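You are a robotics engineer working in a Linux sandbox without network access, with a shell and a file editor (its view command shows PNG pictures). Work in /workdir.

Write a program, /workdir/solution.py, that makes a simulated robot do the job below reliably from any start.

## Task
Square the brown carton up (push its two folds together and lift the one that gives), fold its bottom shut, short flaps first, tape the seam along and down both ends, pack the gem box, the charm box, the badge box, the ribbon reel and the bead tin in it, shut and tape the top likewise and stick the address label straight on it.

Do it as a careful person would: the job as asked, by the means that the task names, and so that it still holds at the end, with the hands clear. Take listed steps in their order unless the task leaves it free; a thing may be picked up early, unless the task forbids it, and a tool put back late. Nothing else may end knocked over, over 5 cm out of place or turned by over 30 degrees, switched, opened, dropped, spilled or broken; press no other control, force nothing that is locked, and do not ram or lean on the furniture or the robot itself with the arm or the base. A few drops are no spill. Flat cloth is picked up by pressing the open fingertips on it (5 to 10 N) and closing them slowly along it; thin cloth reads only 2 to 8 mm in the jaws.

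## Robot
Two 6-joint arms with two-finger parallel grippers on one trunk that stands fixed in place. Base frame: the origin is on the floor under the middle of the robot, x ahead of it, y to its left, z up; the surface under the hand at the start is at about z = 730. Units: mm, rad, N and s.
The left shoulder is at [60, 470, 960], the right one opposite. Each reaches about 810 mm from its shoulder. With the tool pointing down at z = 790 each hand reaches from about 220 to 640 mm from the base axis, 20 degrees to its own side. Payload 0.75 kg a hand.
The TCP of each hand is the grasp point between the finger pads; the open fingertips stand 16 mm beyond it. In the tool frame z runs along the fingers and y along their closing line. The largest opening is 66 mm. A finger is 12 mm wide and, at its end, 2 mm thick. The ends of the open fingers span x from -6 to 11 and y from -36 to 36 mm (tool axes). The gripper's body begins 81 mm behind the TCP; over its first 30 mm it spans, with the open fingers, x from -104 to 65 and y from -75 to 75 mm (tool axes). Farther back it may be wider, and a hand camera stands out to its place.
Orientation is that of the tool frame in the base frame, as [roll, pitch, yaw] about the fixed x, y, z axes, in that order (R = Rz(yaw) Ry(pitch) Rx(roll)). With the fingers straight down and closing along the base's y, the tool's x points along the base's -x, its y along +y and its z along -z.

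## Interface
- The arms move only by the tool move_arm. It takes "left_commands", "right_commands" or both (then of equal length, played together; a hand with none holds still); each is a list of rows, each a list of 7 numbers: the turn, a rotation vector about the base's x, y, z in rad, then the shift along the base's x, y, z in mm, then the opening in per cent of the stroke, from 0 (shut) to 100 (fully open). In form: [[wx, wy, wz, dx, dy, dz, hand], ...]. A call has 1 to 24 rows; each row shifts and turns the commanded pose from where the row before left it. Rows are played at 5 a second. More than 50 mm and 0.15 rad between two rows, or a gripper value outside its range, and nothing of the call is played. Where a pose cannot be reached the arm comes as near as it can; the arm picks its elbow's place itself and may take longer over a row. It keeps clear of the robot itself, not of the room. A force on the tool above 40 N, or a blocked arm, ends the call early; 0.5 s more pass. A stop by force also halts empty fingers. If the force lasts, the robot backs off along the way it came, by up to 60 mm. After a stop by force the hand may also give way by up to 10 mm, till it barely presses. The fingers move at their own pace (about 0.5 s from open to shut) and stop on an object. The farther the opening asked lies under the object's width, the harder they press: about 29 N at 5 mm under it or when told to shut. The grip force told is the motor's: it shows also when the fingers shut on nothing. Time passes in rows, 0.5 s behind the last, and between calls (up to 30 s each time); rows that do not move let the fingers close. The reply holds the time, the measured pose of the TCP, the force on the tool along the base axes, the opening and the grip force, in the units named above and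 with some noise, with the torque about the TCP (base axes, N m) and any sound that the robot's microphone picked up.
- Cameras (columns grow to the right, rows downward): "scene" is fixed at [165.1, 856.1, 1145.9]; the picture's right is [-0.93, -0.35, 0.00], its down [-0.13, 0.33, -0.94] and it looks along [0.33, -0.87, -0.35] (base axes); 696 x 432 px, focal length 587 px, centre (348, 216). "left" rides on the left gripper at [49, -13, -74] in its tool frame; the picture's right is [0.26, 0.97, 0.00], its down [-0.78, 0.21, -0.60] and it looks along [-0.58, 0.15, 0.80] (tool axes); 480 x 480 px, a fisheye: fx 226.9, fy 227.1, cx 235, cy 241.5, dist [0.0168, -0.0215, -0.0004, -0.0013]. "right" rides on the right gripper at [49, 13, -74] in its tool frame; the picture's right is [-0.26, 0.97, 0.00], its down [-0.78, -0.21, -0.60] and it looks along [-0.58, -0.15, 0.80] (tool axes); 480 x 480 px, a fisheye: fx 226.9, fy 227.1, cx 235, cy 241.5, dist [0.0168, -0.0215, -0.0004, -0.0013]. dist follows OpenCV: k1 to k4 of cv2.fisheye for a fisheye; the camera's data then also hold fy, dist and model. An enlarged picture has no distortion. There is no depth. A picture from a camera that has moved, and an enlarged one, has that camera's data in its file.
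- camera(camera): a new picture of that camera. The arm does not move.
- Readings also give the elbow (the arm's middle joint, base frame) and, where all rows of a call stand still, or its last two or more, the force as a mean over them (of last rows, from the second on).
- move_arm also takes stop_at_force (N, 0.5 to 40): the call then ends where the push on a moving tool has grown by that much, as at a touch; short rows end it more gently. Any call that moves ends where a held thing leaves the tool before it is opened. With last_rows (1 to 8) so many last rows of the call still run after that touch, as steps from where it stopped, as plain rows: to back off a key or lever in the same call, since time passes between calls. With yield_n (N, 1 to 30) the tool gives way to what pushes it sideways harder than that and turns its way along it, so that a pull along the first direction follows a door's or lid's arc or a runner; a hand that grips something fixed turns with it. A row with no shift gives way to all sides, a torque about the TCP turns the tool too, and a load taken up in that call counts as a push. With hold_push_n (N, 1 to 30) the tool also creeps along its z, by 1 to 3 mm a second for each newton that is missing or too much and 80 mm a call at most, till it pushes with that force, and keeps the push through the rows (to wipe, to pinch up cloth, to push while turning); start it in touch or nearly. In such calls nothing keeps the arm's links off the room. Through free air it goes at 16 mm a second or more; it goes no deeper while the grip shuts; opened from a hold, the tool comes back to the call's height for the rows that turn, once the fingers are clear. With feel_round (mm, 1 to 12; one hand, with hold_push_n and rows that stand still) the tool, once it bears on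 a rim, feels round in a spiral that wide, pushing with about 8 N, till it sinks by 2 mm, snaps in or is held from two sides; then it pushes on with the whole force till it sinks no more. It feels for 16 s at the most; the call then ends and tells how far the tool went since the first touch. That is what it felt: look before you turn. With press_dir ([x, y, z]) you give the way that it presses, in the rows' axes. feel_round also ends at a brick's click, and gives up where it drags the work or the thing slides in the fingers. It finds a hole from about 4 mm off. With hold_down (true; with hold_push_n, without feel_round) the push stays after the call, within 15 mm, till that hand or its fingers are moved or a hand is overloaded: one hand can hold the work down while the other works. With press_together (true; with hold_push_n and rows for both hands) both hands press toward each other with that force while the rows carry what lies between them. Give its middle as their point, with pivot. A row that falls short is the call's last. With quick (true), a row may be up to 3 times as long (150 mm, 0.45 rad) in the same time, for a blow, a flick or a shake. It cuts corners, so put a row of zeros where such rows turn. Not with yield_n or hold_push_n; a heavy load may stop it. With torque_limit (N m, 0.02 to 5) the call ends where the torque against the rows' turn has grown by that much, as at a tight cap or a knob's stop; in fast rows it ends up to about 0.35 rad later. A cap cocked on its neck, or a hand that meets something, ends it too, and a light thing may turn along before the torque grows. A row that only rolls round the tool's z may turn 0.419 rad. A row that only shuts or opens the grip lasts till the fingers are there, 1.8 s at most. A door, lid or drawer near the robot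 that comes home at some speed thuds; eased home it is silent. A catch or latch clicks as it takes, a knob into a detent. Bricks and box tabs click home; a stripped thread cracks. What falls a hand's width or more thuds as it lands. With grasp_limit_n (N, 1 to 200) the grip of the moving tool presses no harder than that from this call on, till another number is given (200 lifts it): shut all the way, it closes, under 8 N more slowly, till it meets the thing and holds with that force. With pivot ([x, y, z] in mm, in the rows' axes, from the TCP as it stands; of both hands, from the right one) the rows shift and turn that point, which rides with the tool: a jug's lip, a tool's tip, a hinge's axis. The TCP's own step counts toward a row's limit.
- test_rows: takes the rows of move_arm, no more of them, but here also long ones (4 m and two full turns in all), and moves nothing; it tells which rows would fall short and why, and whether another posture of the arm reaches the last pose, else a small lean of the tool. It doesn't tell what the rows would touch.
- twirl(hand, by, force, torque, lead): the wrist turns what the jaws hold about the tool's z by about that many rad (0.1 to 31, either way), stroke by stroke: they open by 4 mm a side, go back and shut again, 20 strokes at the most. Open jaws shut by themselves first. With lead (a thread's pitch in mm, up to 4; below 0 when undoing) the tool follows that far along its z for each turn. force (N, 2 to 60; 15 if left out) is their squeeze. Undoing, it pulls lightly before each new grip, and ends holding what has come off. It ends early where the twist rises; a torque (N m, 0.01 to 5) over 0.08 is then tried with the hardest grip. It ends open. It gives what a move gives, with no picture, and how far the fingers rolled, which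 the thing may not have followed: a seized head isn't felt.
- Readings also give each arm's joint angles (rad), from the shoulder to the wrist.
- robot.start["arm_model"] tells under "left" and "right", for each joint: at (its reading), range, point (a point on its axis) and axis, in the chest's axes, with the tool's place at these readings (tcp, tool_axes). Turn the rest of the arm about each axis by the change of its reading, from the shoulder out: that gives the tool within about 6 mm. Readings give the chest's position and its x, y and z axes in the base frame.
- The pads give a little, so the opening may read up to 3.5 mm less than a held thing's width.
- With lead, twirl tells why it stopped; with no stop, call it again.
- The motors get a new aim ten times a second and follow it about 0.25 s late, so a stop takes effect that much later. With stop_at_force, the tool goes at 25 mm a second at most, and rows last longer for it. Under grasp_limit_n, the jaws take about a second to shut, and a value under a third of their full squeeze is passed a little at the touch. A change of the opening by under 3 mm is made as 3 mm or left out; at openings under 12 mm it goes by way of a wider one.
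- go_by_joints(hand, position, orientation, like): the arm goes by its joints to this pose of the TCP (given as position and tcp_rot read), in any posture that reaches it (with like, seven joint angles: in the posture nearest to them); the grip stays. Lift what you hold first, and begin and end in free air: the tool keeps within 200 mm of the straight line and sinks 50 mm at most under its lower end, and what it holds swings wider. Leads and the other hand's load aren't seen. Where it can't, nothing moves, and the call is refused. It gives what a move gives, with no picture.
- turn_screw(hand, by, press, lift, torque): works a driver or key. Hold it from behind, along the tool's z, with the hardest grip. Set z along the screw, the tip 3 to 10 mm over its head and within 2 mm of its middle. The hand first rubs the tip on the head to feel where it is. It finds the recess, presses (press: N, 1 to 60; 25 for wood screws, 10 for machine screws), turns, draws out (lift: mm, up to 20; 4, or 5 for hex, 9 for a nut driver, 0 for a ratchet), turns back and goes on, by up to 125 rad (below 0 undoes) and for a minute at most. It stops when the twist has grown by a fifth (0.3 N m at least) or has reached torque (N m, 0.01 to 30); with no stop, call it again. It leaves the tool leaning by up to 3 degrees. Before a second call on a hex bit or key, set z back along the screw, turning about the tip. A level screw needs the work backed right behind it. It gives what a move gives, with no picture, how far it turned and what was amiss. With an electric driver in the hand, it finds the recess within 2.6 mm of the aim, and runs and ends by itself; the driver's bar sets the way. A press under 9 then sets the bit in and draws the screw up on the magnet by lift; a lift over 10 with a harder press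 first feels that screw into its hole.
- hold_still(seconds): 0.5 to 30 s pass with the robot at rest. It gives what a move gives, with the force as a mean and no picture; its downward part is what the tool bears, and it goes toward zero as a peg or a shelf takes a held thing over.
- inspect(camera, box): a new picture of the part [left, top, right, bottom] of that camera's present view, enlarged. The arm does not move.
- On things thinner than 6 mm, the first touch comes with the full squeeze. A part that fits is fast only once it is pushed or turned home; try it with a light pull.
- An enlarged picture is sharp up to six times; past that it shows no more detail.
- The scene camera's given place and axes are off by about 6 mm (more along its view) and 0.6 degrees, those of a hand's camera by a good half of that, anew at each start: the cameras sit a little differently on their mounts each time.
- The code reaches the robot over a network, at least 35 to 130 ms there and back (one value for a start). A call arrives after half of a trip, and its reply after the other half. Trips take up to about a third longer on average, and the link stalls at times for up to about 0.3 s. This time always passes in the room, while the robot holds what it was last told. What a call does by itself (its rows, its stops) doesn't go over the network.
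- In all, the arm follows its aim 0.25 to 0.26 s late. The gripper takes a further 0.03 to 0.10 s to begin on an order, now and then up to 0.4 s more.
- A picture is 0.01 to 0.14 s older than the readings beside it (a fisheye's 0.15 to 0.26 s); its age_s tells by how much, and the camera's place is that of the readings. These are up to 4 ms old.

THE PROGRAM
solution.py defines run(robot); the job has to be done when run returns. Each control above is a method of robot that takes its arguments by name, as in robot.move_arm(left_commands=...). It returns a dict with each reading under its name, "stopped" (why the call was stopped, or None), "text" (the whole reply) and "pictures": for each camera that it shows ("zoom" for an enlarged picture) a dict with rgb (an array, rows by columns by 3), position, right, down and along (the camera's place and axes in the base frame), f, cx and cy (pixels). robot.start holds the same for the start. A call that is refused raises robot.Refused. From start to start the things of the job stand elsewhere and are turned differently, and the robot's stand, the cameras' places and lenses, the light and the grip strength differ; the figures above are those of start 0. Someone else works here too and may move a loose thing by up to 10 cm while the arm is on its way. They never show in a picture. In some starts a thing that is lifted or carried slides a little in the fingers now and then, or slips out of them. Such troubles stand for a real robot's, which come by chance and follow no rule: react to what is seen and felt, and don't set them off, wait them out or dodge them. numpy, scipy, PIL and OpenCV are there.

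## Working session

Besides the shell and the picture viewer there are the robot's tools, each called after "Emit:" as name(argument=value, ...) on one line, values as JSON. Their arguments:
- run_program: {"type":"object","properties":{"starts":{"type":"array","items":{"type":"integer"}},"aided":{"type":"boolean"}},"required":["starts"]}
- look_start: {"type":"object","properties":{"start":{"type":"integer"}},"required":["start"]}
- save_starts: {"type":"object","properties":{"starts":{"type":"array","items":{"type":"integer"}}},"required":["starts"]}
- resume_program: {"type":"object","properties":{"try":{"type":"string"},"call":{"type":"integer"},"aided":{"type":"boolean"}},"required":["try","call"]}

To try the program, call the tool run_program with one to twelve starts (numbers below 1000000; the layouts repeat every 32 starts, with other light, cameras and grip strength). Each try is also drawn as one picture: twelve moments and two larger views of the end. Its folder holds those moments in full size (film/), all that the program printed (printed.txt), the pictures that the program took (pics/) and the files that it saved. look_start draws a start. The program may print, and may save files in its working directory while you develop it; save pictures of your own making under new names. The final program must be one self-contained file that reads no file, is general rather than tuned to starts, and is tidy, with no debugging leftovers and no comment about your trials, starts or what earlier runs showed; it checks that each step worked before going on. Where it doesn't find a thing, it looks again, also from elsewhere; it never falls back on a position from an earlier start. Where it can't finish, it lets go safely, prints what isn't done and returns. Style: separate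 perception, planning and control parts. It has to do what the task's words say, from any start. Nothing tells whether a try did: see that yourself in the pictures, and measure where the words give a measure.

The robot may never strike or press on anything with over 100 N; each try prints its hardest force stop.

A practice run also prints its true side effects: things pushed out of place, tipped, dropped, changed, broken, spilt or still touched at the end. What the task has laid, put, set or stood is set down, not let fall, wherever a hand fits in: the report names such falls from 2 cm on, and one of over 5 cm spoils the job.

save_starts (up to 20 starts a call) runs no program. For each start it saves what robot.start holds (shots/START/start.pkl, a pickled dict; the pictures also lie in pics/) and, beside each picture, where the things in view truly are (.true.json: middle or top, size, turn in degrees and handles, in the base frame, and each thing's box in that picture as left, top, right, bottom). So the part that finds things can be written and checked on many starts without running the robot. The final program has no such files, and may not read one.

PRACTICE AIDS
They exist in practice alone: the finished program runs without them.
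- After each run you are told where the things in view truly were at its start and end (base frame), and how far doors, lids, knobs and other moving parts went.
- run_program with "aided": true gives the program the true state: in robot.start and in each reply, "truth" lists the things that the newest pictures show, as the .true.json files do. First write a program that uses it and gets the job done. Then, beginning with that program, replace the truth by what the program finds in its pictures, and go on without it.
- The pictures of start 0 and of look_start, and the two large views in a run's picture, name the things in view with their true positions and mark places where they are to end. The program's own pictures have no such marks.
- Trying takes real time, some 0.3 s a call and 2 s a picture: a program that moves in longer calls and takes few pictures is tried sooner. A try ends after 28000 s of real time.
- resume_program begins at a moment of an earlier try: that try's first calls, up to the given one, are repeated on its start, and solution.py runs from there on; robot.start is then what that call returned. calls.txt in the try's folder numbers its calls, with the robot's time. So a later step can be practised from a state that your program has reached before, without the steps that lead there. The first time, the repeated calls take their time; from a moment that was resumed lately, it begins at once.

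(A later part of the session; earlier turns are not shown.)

```bash
cd /workdir; ls; ls src dev; wc -l src/*; cat src/a_kin.py src/b_shapes.py
```

```text
__pycache__
dev
last.sh
mont.py
pics
runs
shots
solution.py
src
start0
tab.py
dev:
act0.py
act1.py
act2.py
cam.py
ctl0.py
d1.py
d2.py
d3.py
d4.py
e1.py
e10.py
e11.py
e12.py
e13.py
e14.py
e15.py
e16.py
e17.py
e18.py
e19.py
e2.py
e20.py
e21.py
e22.py
e23.py
e24.py
e25.py
e26.py
e27.py
e28.py
e29.py
e3.py
e30.py
e31.py
e32.py
e33.py
e34.py
e35.py
e36.py
e37.py
e38.py
e4.py
e5.py
e6.py
e7.py
e8.py
e9.py
e_cal.py
flip0.py
gun0.py
harness.py
kin.py
log.py
mk.sh
mk2.sh
sfm.py
t1.py
t10.py
t11.py
t12.py
t13.py
t14.py
t15.py
t2.py
t3.py
t4.py
t5.py
t6.py
t7.py
t8.py
t9.py
t_kin.py
u2.py
util.py
x1.py

src:
a_kin.py
b_shapes.py
c_cam.py
d_cal.py
e_see.py
f_route.py
h_ctl.py
  199 src/a_kin.py
  155 src/b_shapes.py
  124 src/c_cam.py
  107 src/d_cal.py
  150 src/e_see.py
   63 src/f_route.py
  207 src/h_ctl.py
 1005 total
import functools
import math

import cv2
import numpy as np
from scipy import ndimage
from scipy.optimize import least_squares
from scipy.spatial.transform import Rotation

# ---------------------------------------------------------------- geometry
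TABLE = 730.0
UP = np.array([0.0, 0.0, 1.0])
SIDE = {'left': 1.0, 'right': -1.0}


def vec(*a):
    return np.array(a, float)


def unit(a):
    a = np.asarray(a, float)
    return a / max(np.linalg.norm(a), 1e-12)


def rot(axis, deg):
    return Rotation.from_rotvec(unit(axis) * math.radians(deg)).as_matrix()


def sn(deg):
    return math.sin(math.radians(deg))


def cs(deg):
    return math.cos(math.radians(deg))


def rx(deg):
    return np.array([[1, 0, 0], [0, cs(deg), -sn(deg)], [0, sn(deg), cs(deg)]])


def ry(deg):
    return np.array([[cs(deg), 0, sn(deg)], [0, 1, 0], [-sn(deg), 0, cs(deg)]])


def rz(deg):
    return np.array([[cs(deg), -sn(deg), 0], [sn(deg), cs(deg), 0], [0, 0, 1]])


def rotvec(R):
    return Rotation.from_matrix(R).as_rotvec()


def pose(R=None, p=(0, 0, 0)):
    T = np.eye(4)
    if R is not None:
        T[:3, :3] = R
    T[:3, 3] = p
    return T


def shift(x, y=None, z=None):
    return pose(None, x if y is None else (x, y, z))


def inv(T):
    return pose(T[:3, :3].T, -T[:3, :3].T @ T[:3, 3])


def apply(T, pts):
    return np.asarray(pts, float) @ T[:3, :3].T + T[:3, 3]


def frame(z, y):
    """Tool axes with the fingers along z and the closing line as near y as may be."""
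    z = unit(z)
    x = unit(np.cross(y, z))
    return np.column_stack([x, np.cross(z, x), z])


def tip_at(R, point, part=(1.5, 0, 16)):
    """The tool pose with the axes R that has a part of the tool at a point."""
    return pose(R, np.asarray(point, float) - R @ np.asarray(part, float))


def blend(A, B, s):
    R = Rotation.from_rotvec(s * rotvec(B[:3, :3] @ A[:3, :3].T)).as_matrix() @ A[:3, :3]
    return pose(R, A[:3, 3] + s * (B[:3, 3] - A[:3, 3]))


def gap(A, B):
    """Distance in mm and angle in rad between two poses."""
    return np.linalg.norm(A[:3, 3] - B[:3, 3]), np.linalg.norm(rotvec(A[:3, :3] @ B[:3, :3].T))


def wrap(deg, period=360.0):
    return (deg + period / 2) % period - period / 2


def heading(v):
    return math.degrees(math.atan2(v[1], v[0]))


def gauss_newton(residuals, x, h):
    r = residuals(x)
    J = np.column_stack([(residuals(x + h * e) - r) / h for e in np.eye(len(x))])
    return x - np.linalg.lstsq(J, r, rcond=None)[0]


# ---------------------------------------------------------------- arm model
UPPER, FORE, HAND_LEN, BEND = 305.9, 300.0, 200.0, 0.1974
LOW = vec(-3.05, -1.81, 0.035, -3.05, -1.83, -3.05)
HIGH = vec(3.05, 1.22, 3.10, 3.05, 2.19, 3.05)


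def shoulder(side):
    return vec(60.0, 470.0 * SIDE[side], 960.0)


def chain(side, q):
    """Tool pose, and the points and axes of the six joints."""
    s = -SIDE[side]
    d = math.degrees
    R1 = rz(d(s * q[0]))
    R2 = R1 @ ry(d(q[1]))
    R3 = R2 @ ry(d(q[2]))
    R4 = R3 @ rz(d(s * q[3]))
    R5 = R4 @ ry(d(q[4]))
    R6 = R5 @ rz(d(s * q[5]))
    top = shoulder(side)
    elbow = top + R2 @ vec(math.sin(BEND), 0, math.cos(BEND)) * UPPER
    wrist = elbow + R3[:, 2] * FORE
    points = np.array([top, top, elbow, wrist, wrist, wrist])
    axes = np.array([s * UP, R1[:, 1], R1[:, 1], s * R3[:, 2], R4[:, 1], s * R5[:, 2]])
    return pose(R6, wrist + R6[:, 2] * HAND_LEN), points, axes


def postures(side, T):
    """The two sets of joint angles (elbow up, wrist either way) that give a tool pose."""
    s = -SIDE[side]
    w = T[:3, 3] - T[:3, 2] * HAND_LEN - shoulder(side)
    reach = np.linalg.norm(w)
    if not 120 < reach < UPPER + FORE - 0.5:
        return []
    inner = math.acos((UPPER ** 2 + reach ** 2 - FORE ** 2) / (2 * UPPER * reach))
    knee = math.pi - math.acos((UPPER ** 2 + FORE ** 2 - reach ** 2) / (2 * UPPER * FORE))
    turn = math.atan2(w[1], w[0])
    q1 = math.atan2(math.hypot(w[0], w[1]), w[2]) - inner - BEND
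    q2 = knee + BEND
    M = (rz(math.degrees(turn)) @ ry(math.degrees(q1 + q2))).T @ T[:3, :3]
    options = []
    for sign in (1, -1):
        a = math.atan2(sign * M[1, 2], sign * M[0, 2])
        c = math.atan2(sign * M[2, 1], -sign * M[2, 0])
        options.append(vec(s * turn, q1, q2, s * a, sign * math.acos(np.clip(M[2, 2], -1, 1)), s * c))
    return options


def joints_for(side, T, near):
    """The posture for a tool pose that lies nearest to `near`; None out of reach."""
    options = [near + np.angle(np.exp(1j * (q - near))) for q in postures(side, T)]
    return min(options, key=lambda q: np.abs(q - near).sum()) if options else None


def between(poses, step=35.0, turn=0.11):
    """The path through some poses in small steps, without the first pose."""
    out = []
    for A, B in zip(poses, poses[1:]):
        d, a = gap(A, B)
        n = max(1, math.ceil(max(d / step, a / turn)))
        out += [blend(A, B, (i + 1) / n) for i in range(n)]
    return out


def room(q):
    """How far in rad a posture is from the joints' ends, a straight elbow and a straight wrist."""
    return min((q - LOW).min(), (HIGH - q).min(), q[2] - 0.35, abs(q[4]) - 0.1)


def follow(side, poses, q):
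    """Postures along a path from the posture q on, and the least room on the way."""
    out, least = [], room(q)
    for T in poses:
        nxt = joints_for(side, T, q)
        if nxt is None:
            return None, -9.0
        least = min(least, room(nxt), 1.0 - np.abs(nxt - q).max())
        q = nxt
        out.append(q)
    return out, least


def best_posture(side, poses, near=None):
    """The posture to begin a path in, and the least room on the way."""
    found = [(follow(side, between(poses), q)[1], q) for q in postures(side, poses[0])]
    if not found:
        return None, -9.0
    away = (lambda q: 0.0) if near is None else (lambda q: 0.01 * np.abs(q - near).sum())
    least, q = max(found, key=lambda f: min(f[0], 0.2) - away(f[1]))
    return q, least


# ---------------------------------------------------------------- shapes
class Solid:
    """A convex prism: an outline in the x-y plane of the pose T, between two heights."""

    def __init__(self, T, outline, low, high):
        self.T, self.outline, self.low, self.high = T, np.asarray(outline, float), low, high

    def moved(self, T):
        return Solid(T @ self.T, self.outline, self.low, self.high)

    def planes(self):
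        side = np.roll(self.outline, -1, 0) - self.outline
        n = np.column_stack([side[:, 1], -side[:, 0], np.zeros(len(side))])
        n /= np.linalg.norm(n, axis=1, keepdims=True)
        return np.vstack([n, UP, -UP]), np.r_[(n[:, :2] * self.outline).sum(1), self.high, -self.low]

    def edges(self, step):
        """Points along the edges, and the edges' directions, in the solid's own axes."""
        low, high = (np.column_stack([self.outline, np.full(len(self.outline), z)]) for z in (self.low, self.high))
        a, b = np.vstack([low, high, low]), np.vstack([np.roll(low, -1, 0), np.roll(high, -1, 0), high])
        length = np.linalg.norm(b - a, axis=1)
        count = np.where(length < 4.0, 0, np.ceil(length / step)).astype(int)
        k = np.repeat(np.arange(len(a)), count)
        t = (np.arange(len(k)) - (np.cumsum(count) - count)[k] + 0.5) / count[k]
        return a[k] + t[:, None] * (b - a)[k], (b - a)[k] / length[k, None]

    def distance(self, pts):
        """How far points lie outside (a little too small off the corners); below 0 inside."""
        n, d = self.planes()
        return (apply(inv(self.T), pts) @ n.T - d).max(-1)

    def entry(self, eye, rays):
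        """How far along each ray the solid is met; infinite where it is missed."""
        n, d = self.planes()
        speed = rays @ self.T[:3, :3] @ n.T
        t = (d - n @ apply(inv(self.T), eye)) / np.where(np.abs(speed) < 1e-9, 1e-9, speed)
        near, far = np.where(speed < -1e-9, t, 0).max(-1), np.where(speed >= -1e-9, t, np.inf).min(-1)
        return np.where(near < far, near, np.inf)


def block(x, y, z, T=np.eye(4)):
    (x0, x1), (y0, y1) = sorted(x), sorted(y)
    return Solid(T, [(x0, y0), (x1, y0), (x1, y1), (x0, y1)], min(z), max(z))


def drum(radius, z, T=np.eye(4)):
    a = np.linspace(0, 2 * math.pi, 25)[:-1]
    return Solid(T, 1.006 * radius * np.column_stack([np.cos(a), np.sin(a)]), min(z), max(z))


def lattice(x, y, z, step=24.0):
    """Points all over the faces of a box."""
    axes = [np.linspace(a, b, math.ceil((b - a) / step) + 1) for a, b in (x, y, z)]
    pts = np.stack(np.meshgrid(*axes, indexing='ij'), -1).reshape(-1, 3)
    return pts[((pts == (x[0], y[0], z[0])) | (pts == (x[1], y[1], z[1]))).any(1)]


def on_table(x, y, yaw, z=TABLE):
    return pose(rz(yaw), (x, y, z))


def yaw_of(T):
    return heading(T[:3, 0])


STROKE = 66.0
TIP = vec(1.5, 0, 16)
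HAND_BODY = np.vstack([lattice((-21, 17), (-76, 76), (-97, -73)), lattice((-116, -65), (-26, 26), (-137, -95)),
                       lattice((17, 63), (-28, 28), (-92, -70)), lattice((-40, 35), (-36, 36), (-215, -97), 38.0)])
ROBOT_BODY = block((-300, 195), (-700, 700), (0, 850))


def finger_points(opening):
    """Points on each of the two fingers, in the tool's axes."""
    cuts = ((16, (-4, 7), (0, 2)), (0, (-10, 10), (1, 9)), (-16, (-16, 14), (3, 16)), (-32, (-22, 20), (4, 23)),
            (-48, (-28, 26), (5, 26)), (-62, (-25, 22), (5, 30)))
    return [np.array([(x, s * (opening / 2 + y), z) for z, xs, ys in cuts for x in xs for y in ys]) for s in (1, -1)]


def hand_points(opening=STROKE):
    return np.vstack([*finger_points(opening), HAND_BODY])


BOARD = 3.5
LONG, SHORT = 110.0, 75.0
LONG_HINGE, SHORT_HINGE, LONG_FLAP, SHORT_FLAP = 46.0, 42.0, 75.0, 71.0
OPEN, SHUT = (0.0, 0.0, 0.0, 0.0), (90.0, 90.0, 90.0, 90.0)


def carton_solids(K, wall, upper=OPEN, lower=OPEN):
    """Walls and flaps. K is the middle, with x along the seam and z out of an opening; `wall` is the angle between
    the walls. The flaps' bends come in the order: end at +x, end at -x, side at +y, side at -y."""
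    slant = vec(cs(wall), sn(wall), 0)
    sides = ((vec(LONG, 0, 0), wall - 180), (vec(-LONG, 0, 0), wall), (SHORT * slant, 0), (-SHORT * slant, 180))
    sizes = 2 * ((SHORT, SHORT_HINGE, SHORT_FLAP),) + 2 * ((LONG, LONG_HINGE, LONG_FLAP),)
    solids, face = [], (-BOARD / 2, BOARD / 2)
    for (middle, yaw), (half, hinge, length), *bends in zip(sides, sizes, upper, lower):
        P = K @ pose(rz(yaw), middle) @ shift(0, BOARD / 2, 0)
        solids.append(block((-half - 1, half + 1), face, (-hinge, hinge), P))
        for end, bend in zip((1, -1), bends):
            solids.append(block((2.5 - half, half - 2.5), face, (0, end * length), P @ pose(rx(end * bend), (0, 0, end * hinge))))
    return solids


def lying(C, wall):
    """The middle of the carton that lies with its front wall at C (x toward its top end)."""
    return C @ pose(np.column_stack([(0, -1, 0), UP, (-1, 0, 0)]), (0, -SHORT * cs(wall), BOARD + SHORT * sn(wall)))


class Item:
    """A thing to pack: a box (x along its length) or, without a length, a drum."""

    def __init__(self, name, colour, width, height, length=None, disc=None):
        self.name, self.colour, self.width, self.height = name, colour, width, height
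        self.length, self.disc = length or width, disc

    def body(self, T):
        if self.disc:
            return drum(self.width / 2, (0, self.height), T)
        return block((-self.length / 2, self.length / 2), (-self.width / 2, self.width / 2), (0, self.height), T)

    def parts(self, T):
        return {self.colour: [drum(self.disc, (self.height - 0.2, self.height), T) if self.disc else self.body(T)]}


ITEMS = (Item('gem box', 'purple', 50, 28, length=100), Item('charm box', 'pink', 50, 30, length=60),
         Item('badge box', 'teal', 45, 25, length=75), Item('ribbon reel', 'red', 52, 28, disc=21),
         Item('bead tin', 'yellow', 54, 26, disc=22))

GUN_HEIGHT = TABLE + 29
ROLL, ROLLER, ROLLER_RADIUS = vec(35.5, 7.5, 0), vec(141.5, -50.5, 0), 12.0


def gun_parts(G):
    """G lies in the tape gun's middle, with x toward its head and z along the axis of its roll."""
    return {'orange': [drum(55, (-24, 24), G @ shift(ROLL))], 'red': [block((-153, -23), (-28, -7), (-14, 14), G)]}


def gun_solids(G):
    return [drum(56, (-29, 29), G @ shift(ROLL)), block((-154, 0), (-29, -6), (-15, 15), G),
            block((70, 154), (-63, -5), (-29, 29), G)]


LABEL_HALF, LABEL_HEIGHT = vec(57, 38), TABLE + 75


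def label_parts(L):
    """L lies in the label's middle, with x along its length."""
    return {'white': [block(LABEL_HALF[0] * vec(-1, 1), LABEL_HALF[1] * vec(-1, 1), (-0.2, 0), L)]}


def feeder_solid(L):
    return block((-33, 86), (-60, 60), (-75, 0), L)
```

```bash
cd /workdir; cat src/c_cam.py src/d_cal.py
```

```text
# ---------------------------------------------------------------- perception: pictures
# hue and saturation beside the grey table, leeway of the hue, and the most saturation as a multiple
COLOURS = {'brown': (32, 0.28, 7, 1.8), 'orange': (30, 0.54, 8, 9), 'red': (3, 0.65, 6, 9), 'yellow': (55, 0.5, 6, 9),
           'purple': (-85, 0.3, 18, 9), 'pink': (-22, 0.2, 8, 2.5), 'teal': (176, 0.3, 18, 9)}


class View:
    """A picture with its camera: projects points and casts rays."""

    def __init__(self, pic, T=None):
        self.pic = pic
        self.rgb = np.ascontiguousarray(pic['rgb'])
        self.h, self.w = self.rgb.shape[:2]
        self.f = vec(pic['f'], pic.get('fy', pic['f']))
        self.c = vec(pic['cx'], pic['cy'])
        self.dist = np.asarray(pic['dist'], float) if pic.get('model') == 'fisheye' else None
        if T is None:
            u, _, vt = np.linalg.svd(np.column_stack([pic['right'], pic['down'], pic['along']]))
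            T = pose(u @ vt, pic['position'])
        self.T, self.tints = T, {}

    def moved(self, T):
        return View(self.pic, T)

    @property
    def eye(self):
        return self.T[:3, 3]

    def _bent(self, t):
        k, t2 = self.dist, t * t
        return t * (1 + t2 * (k[0] + t2 * (k[1] + t2 * (k[2] + t2 * k[3]))))

    def pixel_of(self, p):
        """Pixels of points given in the camera's own axes."""
        if self.dist is None:
            return p[..., :2] / np.maximum(p[..., 2:], 1e-3) * self.f + self.c - 0.5
        r = np.maximum(np.hypot(p[..., 0], p[..., 1]), 1e-9)
        t = np.minimum(np.arctan2(r, p[..., 2]), 1.45)
        return p[..., :2] * (self._bent(t) / r)[..., None] * self.f + self.c - 0.5

    def project(self, pts):
        return self.pixel_of((np.asarray(pts, float) - self.eye) @ self.T[:3, :3])

    def own_rays(self, px):
        m = (np.asarray(px, float) + 0.5 - self.c) / self.f
        if self.dist is None:
            d = np.concatenate([m, np.ones_like(m[..., :1])], -1)
            return d / np.linalg.norm(d, axis=-1, keepdims=True)
        r = np.maximum(np.linalg.norm(m, axis=-1), 1e-9)
        grid = np.linspace(0, 1.45, 300)
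        t = np.interp(r, self._bent(grid), grid)
        return np.concatenate([m * (np.sin(t) / r)[..., None], np.cos(t)[..., None]], -1)

    def rays(self, px):
        return self.own_rays(px) @ self.T[:3, :3].T

    def on_plane(self, px, point, normal=UP):
        d = self.rays(px)
        point = vec(0, 0, point) if np.isscalar(point) else point
        return self.eye + d * (((point - self.eye) @ normal) / (d @ normal))[..., None]

    def flattened(self, T, xs, ys):
        """The picture as it falls on the x-y plane of the pose T, and the pixel that each place comes from."""
        X, Y = np.meshgrid(xs, ys, indexing='ij')
        px = self.project(apply(T, np.dstack([X, Y, np.zeros_like(X)]))).astype(np.float32)
        return cv2.remap(self.rgb, px, None, cv2.INTER_CUBIC), px

    def free(self):
        """1 where the picture shows the room, 0 at its rim and on the camera's own hand."""
        mask = np.zeros((self.h, self.w), np.uint8)
        cv2.circle(mask, tuple(np.round(self.c).astype(int).tolist()), 226, 1, -1)
        mask[390:] = 0
        own = self.moved(self.on_tool)
        for finger in finger_points(self.opening):
            px = np.vstack([own.project(finger), own.project(finger[-4:]) + (0, 200)])
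            cv2.fillConvexPoly(mask, cv2.convexHull(px.astype(np.int32)), 0)
        return cv2.erode(mask, np.ones((13, 13))).astype(np.float32)

    def colours(self):
        """Brightness, and the colour as a complex number: its angle is the hue, its size the saturation."""
        r, g, b = cv2.split(cv2.GaussianBlur(self.rgb.astype(np.float32), (0, 0), 0.6) / self.white.astype(np.float32))
        total = r + g + b + 30
        return (r + g + b) / 3, (2 * r - g - b + 1.732j * (g - b)).astype(np.complex64) / total

    def tint(self, name):
        """How much each pixel has of a colour, from 0 to 1."""
        if name not in self.tints:
            bright, colour = self.colours
            if name == 'white':
                plain = cv2.morphologyEx(bright, cv2.MORPH_CLOSE, np.ones((5, 5)))
                tint = plain / np.percentile(plain[self.free > 0], 97) * np.clip(1.2 - 3 * np.abs(colour), 0, 1)
            else:
                hue, saturation, leeway, most = COLOURS[name]
                c = colour * np.exp(-1j * math.radians(hue)) / saturation
                astray = np.abs(c.imag) - 0.1 - sn(leeway) * c.real
                tint = np.clip(c.real, 0, 1) * np.clip(1 - 5 * astray, 0, 1) * np.clip(4 * (most - c.real), 0, 1)
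                if name == 'orange':
                    tint = np.clip(2.5 * tint - 1.5, 0, 1)
            self.tints[name] = tint.astype(np.float32)
        return self.tints[name]


def sample(image, px):
    px = np.asarray(px, np.float32)
    flat = px.reshape(-1, 2)
    padded = np.vstack([flat, np.zeros((-len(flat) % 1024 or 1024, 2), np.float32)]).reshape(-1, 1024, 2)
    values = cv2.remap(image, padded, None, cv2.INTER_LINEAR).reshape(padded.shape[0] * 1024, -1)[:len(flat)]
    return values.reshape(px.shape[:-1] + image.shape[2:])


def find_edges(image, px, normals, reach):
    """How far along its normal from each pixel the image falls most steeply, and by how much it falls."""
    t = np.arange(-math.ceil(reach) - 2, math.ceil(reach) + 2.1, 0.5)
    profile = sample(image, px[:, None] + t[:, None] * normals[:, None])
    fall = ndimage.convolve1d(profile, vec(-1, -2, -2, 0, 2, 2, 1) / 5, axis=1)[:, 3:-3]
    t = t[3:-3]
    k = np.clip((fall * (1 - 0.3 * (t / t[-1]) ** 2)).argmax(1), 1, len(t) - 2)
    a, b, c = (fall[np.arange(len(k)), k + d] for d in (-1, 0, 1))
    peak = (b >= a - 0.02 * np.abs(b)) & (b >= c - 0.02 * np.abs(b))
    return t[k] + 0.25 * np.clip((a - c) / np.minimum(a - 2 * b + c, -1e-9), -2, 2), b * peak


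# ---------------------------------------------------------------- perception: the arms' own errors
MATCH_PLANES = ((shift(0, 0, 755), np.arange(230, 760, 1.25), np.arange(-660, 660, 1.25)),
                (pose(ry(-60), (680, 0, TABLE)), np.arange(-80, 380, 1.25), np.arange(-420, 420, 1.25)))


def features(view, plane):
    """Places on the plane, pixels and descriptors of the marks in a picture."""
    flat, px = view.flattened(*plane)
    usable = cv2.remap(view.free, px, None, cv2.INTER_NEAREST)
    grey = cv2.cvtColor(flat, cv2.COLOR_RGB2GRAY)
    sift = cv2.SIFT_create(700, contrastThreshold=0.02, enable_precise_upscale=True)
    marks = {(round(k.pt[0]), round(k.pt[1])): k for k in sift.detect(grey, usable.astype(np.uint8)) if k.size < 20}
    for k in marks.values():
        k.angle = 0
    marks, descriptors = sift.compute(grey, list(marks.values()))
    if len(marks) < 3:
        return None
    at = np.array([k.pt for k in marks])
    return at * 1.25, sample(px, at), descriptors


def matches(a, b):
    square = lambda m: (m ** 2).sum(1)
    d = np.sqrt(np.maximum(square(a[2])[:, None] + square(b[2]) - 2 * a[2] @ b[2].T, 0))
    d[np.linalg.norm(a[0][:, None] - b[0], axis=2) > 150] = 1e3
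    i = np.arange(len(d))
    first, second = np.argsort(d, 1)[:, :2].T
    good = (d[i, first] < np.minimum(0.7 * d[i, second], 230)) & (d.argmin(0)[first] == i)
    return i[good], first[good]


def finger_edges(views):
    """Points on the outlines of the open fingertips, with the pixels and normals at which they are seen."""
    image = np.mean([cv2.cvtColor(v.rgb, cv2.COLOR_RGB2GRAY) for v in views], 0).astype(np.float32)
    view = views[0].moved(views[0].on_tool)
    half = np.mean([v.opening for v in views]) / 2
    lines = (((-4, 0, 16), (7, 0, 16)), ((7, 2, 16), (10.3, 9, 0)), ((-4, 0, 16), (-10, 1.4, 0)))
    points, seen, normals = [], [], []
    for sign in (1, -1):
        ends = (np.array(lines) + (0, half, 0)) * (1, sign, 1)
        pts = np.vstack([a + np.linspace(0.2, 0.8, 7)[:, None] * (b - a) for a, b in ends])
        px = view.project(pts)
        along = np.repeat([unit(b - a) for a, b in view.project(ends)], 7, 0)
        n = along[:, ::-1] * (1, -1)
        n *= np.sign(((px - px.mean(0)) * n).sum(1))[:, None]
        slide = np.zeros(2)
        for reach in (12, 5, 3):
            off = find_edges(-image, px + slide, n, reach)[0]
            found = px + slide + off[:, None] * n
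            slide = slide + least_squares(lambda s: n @ s - off, np.zeros(2), loss='cauchy').x
        points, seen, normals = points + [pts], seen + [found], normals + [n]
    return np.vstack(points), np.vstack(seen), np.vstack(normals)


def mount_pose(x):
    return pose(Rotation.from_rotvec(x[:3]).as_matrix(), x[3:])


def calibrate(views):
    """Each arm's joint offsets and camera mount, found so that the rays to the same marks meet; also those marks,
    and how many rays of the poorer camera do meet."""
    own = {s: [v for v in views if v.side == s] for s in SIDE}
    tips = {s: finger_edges(own[s]) for s in SIDE}
    pairs, rays = [], []
    for plane in MATCH_PLANES:
        found = [features(v, plane) for v in views]
        for j, i in zip(*np.tril_indices(len(views), -1)):
            if found[i] and found[j] and np.linalg.norm(views[i].eye - views[j].eye) > 40:
                a, b = matches(found[i], found[j])
                pairs += [(i, j)] * len(a)
                rays.append(np.stack([views[i].own_rays(found[i][1][a]), views[j].own_rays(found[j][1][b])], 1))
    pairs, rays = np.array(pairs), np.vstack(rays)
    spread = np.tile([0.05] * 6 + [0.006] * 3 + [3.0] * 3, 2)
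    parts = lambda x: dict(zip(SIDE, (x * spread).reshape(2, 12)))

    def cameras(x):
        p = parts(x)
        return np.array([chain(v.side, v.q + p[v.side][:6])[0] @ v.on_tool @ mount_pose(p[v.side][6:]) for v in views])

    def misses(x):
        C = cameras(x)[pairs]
        d = np.einsum('nkij,nkj->nki', C[..., :3, :3], rays)
        across = np.cross((C[:, 1, :3, 3] - C[:, 0, :3, 3])[:, None], d)
        return views[0].f[0] * (across[:, 0] * d[:, 1]).sum(1) / np.sqrt((across ** 2).sum((1, 2)))

    def tip_misses(x):
        return np.concatenate([
            ((own[s][0].moved(own[s][0].on_tool @ mount_pose(p[6:])).project(tips[s][0]) - tips[s][1]) * tips[s][2]).sum(1)
            for s, p in parts(x).items()])

    crowd = np.unique(pairs, axis=0, return_inverse=True, return_counts=True)
    share = 1 / np.sqrt(1 + crowd[2][crowd[1].ravel()] / 6)
    x = np.zeros(24)
    for scale in np.r_[np.geomspace(15, 0.6, 12), 0.6, 0.6]:
        w = share / np.hypot(scale, misses(x))
        w_tip = 1 / np.hypot(max(scale, 0.7), tip_misses(x))
        x = gauss_newton(lambda x: np.r_[w * misses(x), w_tip * tip_misses(x), x], x, 1e-3)
    meets = np.abs(misses(x)) < 1
    sides = np.array([v.side for v in views])[pairs[meets]]
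    found = {s: (p[:6], mount_pose(p[6:])) for s, p in parts(x).items()}
    C = cameras(x)[pairs[meets]]
    d = np.einsum('nkij,nkj->nki', C[..., :3, :3], rays[meets])
    normal = np.cross(d[:, 0], d[:, 1])
    depth = (np.cross(C[:, 1, :3, 3] - C[:, 0, :3, 3], d[:, 1]) * normal).sum(1) / (normal ** 2).sum(1)
    return found, C[:, 0, :3, 3] + depth[:, None] * d[:, 0], min(np.sum(sides == s) for s in SIDE)
```

```bash
cd /workdir; cat src/e_see.py src/f_route.py src/h_ctl.py
```

```text
# ---------------------------------------------------------------- perception: finding things by their outlines
def table_white(views):
    """The colour of the grey table in one camera, as a gain for each channel."""
    seen = []
    for v in views:
        flat, px = v.flattened(shift(0, 0, TABLE), np.arange(360, 620, 8.0), np.arange(-400, 420, 8.0))
        seen.append(flat[sample(v.free, px) > 0.5].astype(float))
    rgb = np.vstack(seen)
    rgb = rgb[(rgb.min(1) > 60) & (rgb.max(1) < 240)]
    rgb /= rgb.mean(1, keepdims=True)
    white = np.ones(3)
    for leeway in (0.2, 0.12, 0.07, 0.04):
        white = np.median(rgb[np.abs(rgb - white).max(1) < leeway], 0)
    return white


def mosaic(views, image, z, xs, ys):
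    """What the views show of a level plane, each place mostly from the cameras right above it."""
    X, Y = np.meshgrid(xs, ys, indexing='ij')
    pts = np.dstack([X, Y, np.full_like(X, z)])
    total, weight = np.zeros(X.shape), np.full(X.shape, 1e-9)
    for v in views:
        px = v.project(pts)
        w = sample(v.free, px) * ((v.eye[2] - z) / np.linalg.norm(pts - v.eye, axis=2)) ** 8
        total += w * sample(image(v), px)
        weight += w
    return total / weight


def table_edge(views):
    """The x at which the grey top begins."""
    xs = np.arange(205, 460, 2.0)
    grey = lambda v: ((np.abs(v.colours[1]) < 0.1) & (v.colours[0] > 60)).astype(np.float32)
    share = mosaic(views, grey, TABLE, xs, np.arange(-400, 420, 6.0)).mean(1)
    return xs[ndimage.gaussian_filter1d(share, 2, order=1).argmax()]


def board_solid(marks):
    """The leaning instruction board, from the marks that were seen on it."""
    marks = marks[(marks[:, 0] > 560) & (marks[:, 0] < 950) & (np.abs(marks[:, 2] - TABLE - 160) < 75)]
    if len(marks) < 30:
        return block((0, 300), (-500, 500), (-50, 400), pose(ry(30), (600, 0, TABLE)))
    foot = np.median(marks[:, 0] - math.tan(math.radians(30)) * (marks[:, 2] - TABLE))
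    y0, y1 = np.percentile(marks[:, 1], (3, 97))
    return block((-3, 300), (y0 - 60, y1 + 60), (-50, 400), pose(ry(30), (foot, 0, TABLE)))


def outline(view, solids, step):
    """Where a body stands out from what is behind it: for each such point of an edge its solid's number,
    its place in that solid's axes, and the outward normal in the picture."""
    edges = [s.edges(step) for s in solids]
    k = np.repeat(np.arange(len(solids)), [len(p) for p, _ in edges])
    own = np.vstack([p for p, _ in edges])
    pts = np.vstack([apply(s.T, p) for s, (p, _) in zip(solids, edges)])
    rays = pts - view.eye
    aside = np.cross(rays, np.vstack([d @ s.T[:3, :3].T for s, (_, d) in zip(solids, edges)]))
    aside *= (np.linalg.norm(rays, axis=1) / view.f[0] / (np.linalg.norm(aside, axis=1) + 1e-9))[:, None]
    tests = rays + vec(-0.3, 0.3, -3, 3)[:, None, None] * aside
    hit = np.isfinite(np.min([s.entry(view.eye, tests) for s in solids], 0))
    out = np.where(hit[0], 1, -1)
    px = view.project(pts)
    keep = (hit[0] != hit[1]) & ~np.where(hit[0], hit[3], hit[2]) & (sample(view.free, px) > 0.5)
    normals = view.project(pts + out[:, None] * aside) - px
    return k[keep], own[keep], (normals / (np.linalg.norm(normals, axis=1, keepdims=True) + 1e-9))[keep]


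def placed(solids, k, own):
    T = np.array([s.T for s in solids])[k]
    return np.einsum('nij,nj->ni', T[:, :3, :3], own) + T[:, :3, 3]


class Match:
    """A model laid on pictures: its figures, and the number and share of its outline points that lie on edges."""

    def __init__(self, x, hits, share):
        self.x, self.hits, self.share = x, hits, share


def fit(views, model, x, spread, step=8.0, reaches=(9, 5, 3, 2)):
    """Draw a model onto the edges in some views. model(x) gives solids for each colour; `spread` tells how far
    each figure may be off."""
    x0, spread = np.r_[x, 0.0], np.r_[spread, 0.7]
    x, hits, points = x0, 0, 0
    for reach in reaches:
        found, parts = [], model(x[:-1])
        for v in views:
            for colour, solids in parts.items():
                k, own, n = outline(v, solids, step)
                if len(k):
                    px = v.project(placed(solids, k, own))
                    off, fall = find_edges(v.tint(colour), px, n, reach)
                    found.append((v, colour, k, own, n, px + off[:, None] * n, fall))
        if not found:
            return Match(x[:-1], 0, 0.0)
        sure = np.clip((np.concatenate([f[-1] for f in found]) - 0.12) / 0.2, 0, 1)

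        def misses(x):
            parts = model(x[:-1])
            return x[-1] + np.concatenate([((v.project(placed(parts[colour], k, own)) - seen) * n).sum(1)
                                           for v, colour, k, own, n, seen, _ in found])

        for scale in (reach / 2, reach / 3):
            w = 0.5 * sure / np.hypot(scale, misses(x))
            x = gauss_newton(lambda x: np.r_[w * misses(x), (x - x0) / spread], x, 0.02)
        hits, points = np.sum((np.abs(misses(x)) < 1.5) & (sure > 0.4)), len(sure)
    return Match(x[:-1], hits, hits / points)


def search(views, model, x, span, turns, pitch=7.0):
    """The likeliest few starts for a fit, with a model's first figures (x, y, yaw) varied."""
    moves = np.arange(-(span // pitch), span // pitch + 1) * pitch
    moves = np.stack(np.meshgrid(moves, moves, [0.0], indexing='ij'), -1)[:, :, 0]
    scores = np.zeros((len(turns), *moves.shape[:2]))
    for v in views:
        blur = max(1.0, 0.6 * pitch * v.f[0] / np.linalg.norm(v.eye - (x[0], x[1], TABLE + 50)))
        soft = {colour: cv2.GaussianBlur(v.tint(colour), (0, 0), blur) for colour in model(x)}
        for i, turn in enumerate(turns):
            for colour, solids in model(np.r_[x[:2], x[2] + turn, x[3:]]).items():
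                k, own, n = outline(v, solids, 2.5 * pitch)
                if len(k):
                    px = v.project(placed(solids, k, own) + moves[:, :, None])
                    fall = sample(soft[colour], px - blur * n) - sample(soft[colour], px + blur * n)
                    scores[i] += (fall * sample(v.free, px)).sum(-1)
    peaks = np.argwhere(scores == ndimage.maximum_filter(scores, (3, 5, 5), mode='nearest'))
    peaks = sorted(peaks, key=lambda p: -scores[tuple(p)])[:3]
    return [np.r_[x[:2] + moves[a, b, :2], x[2] + turns[i], x[3:]] for i, a, b in peaks]


def locate(views, model, x, spread, span, turns, step=8.0, pitch=7.0):
    """Search for a model round a guess, and fit it."""
    starts = search(views, model, np.asarray(x, float), span, turns, pitch)
    return max((fit(views, model, s, spread, step) for s in starts), key=lambda m: m.hits * m.share)


def best_views(views, point, count):
    """Those views that have a point well in sight, near and from above."""
    def merit(v):
        ring = v.project(np.asarray(point) + [(40 * cs(a), 40 * sn(a), 0) for a in range(0, 360, 45)])
        way = v.eye - point
        return sample(v.free, ring).mean() * way[2] / (way @ way)
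    return sorted(views, key=merit, reverse=True)[:count]


def blobs(views, colour, z, size, xs, ys):
    """The places with the most of a colour within a size, the best first."""
    amount = ndimage.gaussian_filter(mosaic(views, lambda v: v.tint(colour), z, xs, ys), 0.4 * size / (xs[1] - xs[0]), mode='constant')
    peaks = np.argwhere((amount == ndimage.maximum_filter(amount, 9)) & (amount > max(0.01, 0.3 * amount.max())))
    return [vec(xs[i], ys[j], z) for i, j in sorted(peaks, key=lambda p: -amount[tuple(p)])[:3]]


# ---------------------------------------------------------------- planning: ways through the room
class Stuck(Exception):
    """A step cannot be carried out."""


REST = vec(0.1, -0.45, 2.05, 0.0, 1.2, 0.0)


def clearance(points, solids):
    return min((s.distance(points).min() for s in solids), default=999.0)


def arm_points(side, q, load):
    T, joints, _ = chain(side, q)
    under_forearm = np.linspace(joints[3], joints[2], 5) - 30 * UP
    return np.vstack([apply(T, load), under_forearm])


def hand_solids(T):
    return [block((-28, 26), (-62, 62), (-73, 16), T), block((-116, 63), (-76, 76), (-137, -70), T),
            block((-45, 45), (-45, 45), (-250, -137), T)]


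def raised(side, q, by):
    T = chain(side, q)[0]
    back = unit((shoulder(side) - T[:3, 3]) * (1, 1, 0))
    higher = joints_for(side, shift(by * (UP + 0.5 * back)) @ T, q)
    if higher is None or room(higher) < 0.03 or np.abs(higher - q).max() > 0.9:
        return q - vec(0, by / 450, 0, 0, 0, 0)
    return higher


def route(side, q0, q1, solids, load):
    """Postures by which an arm gets from q0 to q1 with its hand, and what it holds, clear of some solids."""
    free = lambda q: clearance(arm_points(side, q, load), solids)
    wanted = min(20.0, free(q0) - 3, free(q1) - 3)
    ups = [(raised(side, q0, h), raised(side, q1, h)) for h in (70.0, 160.0)]
    ways = [[]] + [way for a, b in ups for way in ([a], [b], [a, b])]
    a, b = ups[1]
    for bend in (REST[4], 0.3):
        home = [np.r_[REST[:3], q[3], bend * np.sign(q[4]), q[5]] for q in (q0, q1)]
        ways += [[a, *home, b], [a, (a + home[0]) / 2, (b + home[1]) / 2, b]]
    best = (-np.inf, None)
    for way in ways:
        stops = [q0, *way, q1]
        least = min(free(q) for a, b in zip(stops, stops[1:])
                    for q in np.linspace(a, b, 2 + int(np.abs(b - a).max() / 0.1)))
        if least >= wanted:
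            return stops[1:]
        best = max(best, (least, stops[1:]), key=lambda w: w[0])
    if best[0] < min(0.0, wanted) - 4:
        raise Stuck('no clear way for the %s hand' % side)
    return best[1]


def aimed(side, eye, target, roll=0.0):
    """The tool pose whose camera stands at `eye` and has `target` in the free part of its picture."""
    z = unit(np.asarray(target, float) - eye)
    out = unit((np.asarray(eye) - shoulder(side)) * (1, 1, 0))
    R = frame(z, np.cross(UP, out)) @ rz(roll)
    return tip_at(R, eye, (49, -13 * SIDE[side], -74))


# ---------------------------------------------------------------- control
STIFFNESS = vec(60, 300, 250, 40, 50, 10)
FRICTION_PLAY = vec(4, 12, 6, 2.5, 2.5, 4.5) * 1e-3


def floats(*parts):
    return [float(x) for part in parts for x in np.ravel(part)]


class Arm:
    """One arm: how its readings err, where it is to be, and what it was last told."""

    def __init__(self, side, rig):
        self.side, self.rig = side, rig
        self.offsets, self.mount = np.zeros(6), np.eye(4)
        self.grip = 100.0
        self.load = np.zeros((0, 3))
        self.bias = np.zeros(6)
        self.assume(self.read)

    @property
    def read(self):
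        r = self.rig.reply
        return pose(Rotation.from_euler('xyz', r[self.side + '_tcp_rot']).as_matrix(), r[self.side + '_position'])

    @property
    def q(self):
        told = np.delete(self.rig.reply[self.side + '_joint angles'], 2)
        q = joints_for(self.side, self.read, told)
        return told if q is None or np.abs(q - told).max() > 0.03 else q

    @property
    def at(self):
        """Where the tool truly is."""
        return chain(self.side, self.q + self.offsets)[0]

    @property
    def goal(self):
        return chain(self.side, self.aim + self.offsets)[0]

    @property
    def lag(self):
        return self.at[:3, 3] - self.goal[:3, 3]

    @property
    def width(self):
        return self.rig.reply[self.side + '_width']

    def assume(self, commanded):
        """Start anew from the measured posture, with this as the pose last commanded."""
        self.aim = self.q
        self.commanded = commanded
        sent = joints_for(self.side, commanded, self.aim)
        self.sent = self.aim if sent is None else sent
        self.way, self.push = np.zeros(6), np.zeros(3)

    def give(self, q, force):
        """How far the soft joints must be told ahead to bear the arm's weight and to push with a force."""
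        T, pts, axes = chain(self.side, q)
        torque = np.einsum('ij,ij->i', axes, np.cross((T[:3, 3] - pts) / 1000, force))
        out = np.cross(axes[1], UP) / 1000
        hand = pts[3] + 0.3 * (T[:3, 3] - pts[3])
        return torque / STIFFNESS - vec(0, 0.04 * (hand - pts[1]) @ out, 0.03 * (hand - pts[2]) @ out, 0, 0, 0)

    def order(self, q, force):
        """The joint angles to command so that the readings come to q."""
        self.way = np.clip(self.way + (q - self.aim) / 0.002, -1, 1)
        self.aim, self.push = q, force
        return q + self.bias + self.way * FRICTION_PLAY + self.give(q, force)


class Rig:
    """Moves the arms in true poses and takes pictures."""

    def __init__(self, robot):
        self.robot, self.reply = robot, robot.start
        self.arm = {s: Arm(s, self) for s in SIDE}
        self.heard = []

    def _keep(self, reply):
        self.reply = reply
        self.heard += [line for line in reply['text'].split('\n') if line.startswith('heard')]

    def _play(self, orders):
        """Command lists of joint angles; tells whether all of them were played."""
        poses = {s: [self.arm[s].commanded] for s in orders}
        for row in zip(*orders.values()):
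            ends = {s: chain(s, q)[0] for s, q in zip(orders, row)}
            n = max(1, *(math.ceil(max(d / 49, a / 0.145)) for d, a in (gap(poses[s][-1], ends[s]) for s in orders)))
            for s in orders:
                poses[s] += [blend(poses[s][-1], ends[s], (i + 1) / n) for i in range(n)]
        for first in range(0, len(next(iter(poses.values()))) - 1, 24):
            part = {s: p[first:first + 25] for s, p in poses.items()}
            rows = {s + '_commands': [floats(rotvec(B[:3, :3] @ A[:3, :3].T), B[:3, 3] - A[:3, 3], self.arm[s].grip)
                                      for A, B in zip(p, p[1:])] for s, p in part.items()}
            self._keep(self.robot.move_arm(**rows))
            if self.reply['stopped'] or 'out of reach' in self.reply['text']:
                self._broke_off(part)
                return False
            for s in orders:
                self.arm[s].commanded = part[s][-1]
        for s in orders:
            self.arm[s].sent = orders[s][-1]
        return True

    def _broke_off(self, part):
        for s, arm in self.arm.items():
            if 'measured one' in self.reply['text']:
                arm.assume(arm.read)
            elif s in part:
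                passed = between(part[s][:1] + part[s], 2.0, 0.01)
                arm.assume(min(passed, key=lambda T: np.dot(gap(T, arm.read), (1, 30))))

    def move(self, left=None, right=None, grip=None, push=None, step=35.0, turn=0.11):
        """Lead the tools along straight lines through poses; at the end they push with the forces given."""
        paths = {s: p if isinstance(p, list) else [p] for s, p in zip(SIDE, (left, right)) if p is not None}
        dense = {s: [self.arm[s].goal] for s in paths}
        for ends in zip(*paths.values()):
            starts = [p[-1] for p in dense.values()]
            n = max(1, *(math.ceil(max(d / step, a / turn)) for d, a in map(gap, starts, ends)))
            for s, A, B in zip(paths, starts, ends):
                dense[s] += [blend(A, B, (i + 1) / n) for i in range(n)]
        postures_ = {}
        for s in paths:
            arm = self.arm[s]
            postures_[s], least = follow(s, dense[s][1:], arm.aim + arm.offsets)
            if least < -0.15:
                raise Stuck('the %s hand cannot reach its place' % s)
        orders = {}
        for s, qs in postures_.items():
            arm = self.arm[s]
            forces = np.linspace(arm.push, np.array((push or {}).get(s, (0, 0, 0)), float), len(qs) + 1)[1:]
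            orders[s] = [arm.order(q - arm.offsets, f) for q, f in zip(qs, forces)]
        for s, opening in (grip or {}).items():
            self.arm[s].grip = 100 * min(opening / STROKE, 1.0)
        return self._play(orders)

    def settle(self, *sides, within=1.0):
        """Make up for what the tools still lack of their goals, in free air."""
        for _ in range(3):
            orders = {}
            for s in sides:
                arm = self.arm[s]
                d, a = gap(arm.at, arm.goal)
                if d > within or a > 0.012 * within:
                    lack = arm.aim - arm.q
                    arm.bias = arm.sent - arm.q - arm.way * FRICTION_PLAY - arm.give(arm.aim, arm.push)
                    arm.way = np.where(np.abs(lack) > 0.001, np.sign(lack), arm.way)
                    orders[s] = [arm.order(arm.aim, arm.push)] * 2
            if not orders:
                return
            self._play(orders)

    def fingers(self, **openings):
        for s, opening in openings.items():
            self.arm[s].grip = 100 * min(opening / STROKE, 1.0)
        return self._play({s: [self.arm[s].sent] * 3 for s in openings})

    def wait(self, seconds):
        self._keep(self.robot.hold_still(seconds=seconds))

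    def jump(self, side, q):
        """Go to a posture close by with the robot's own joint move, which can pass a straight wrist."""
        arm = self.arm[side]
        sent = q + arm.give(q, np.zeros(3))
        T = chain(side, sent)[0]
        self._keep(self.robot.go_by_joints(
            hand=side, position=floats(T[:3, 3]), like=floats(np.insert(sent, 2, 0)),
            orientation=floats(Rotation.from_matrix(T[:3, :3]).as_euler('xyz'))))
        arm.assume(T)
        arm.aim, arm.sent = q, sent

    def swing(self, side, stops, pace=1.0):
        """Turn the joints evenly from one true posture to the next."""
        arm, orders = self.arm[side], []
        arm.bias = np.zeros(6)

        def leg(b):
            a = arm.aim
            fine = [chain(side, q)[0] for q in np.linspace(a, b, 11)]
            n = max(np.abs(b - a).max() / 0.2, *(10 * max(d / 44, w / 0.135) for d, w in map(gap, fine, fine[1:])))
            return [arm.order(q, np.zeros(3)) for q in np.linspace(a, b, math.ceil(n / pace + 1e-6) + 1)[1:]]

        for q in stops:
            q = q - arm.offsets
            if q[4] * arm.aim[4] < 0:
                before, after = (arm.aim + q) / 2, (arm.aim + q) / 2
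                before[4], after[4] = 0.3 * np.sign(arm.aim[4]), 0.3 * np.sign(q[4])
                if not self._play({side: orders + leg(before)}):
                    return False
                self.jump(side, after)
                orders = []
            orders += leg(q)
        return self._play({side: orders}) and np.abs(arm.q - arm.aim).max() < 0.3

    def look(self, side, still=0.5):
        """A picture of a hand's camera, placed where that camera truly is."""
        arm = self.arm[side]
        if still:
            self.wait(still)
        view = View(self.robot.camera(camera=side)['pictures'][side])
        view.side, view.q, view.opening = side, arm.q, arm.width
        view.on_tool = inv(arm.read) @ view.T
        view.T = arm.at @ view.on_tool @ arm.mount
        return view
```

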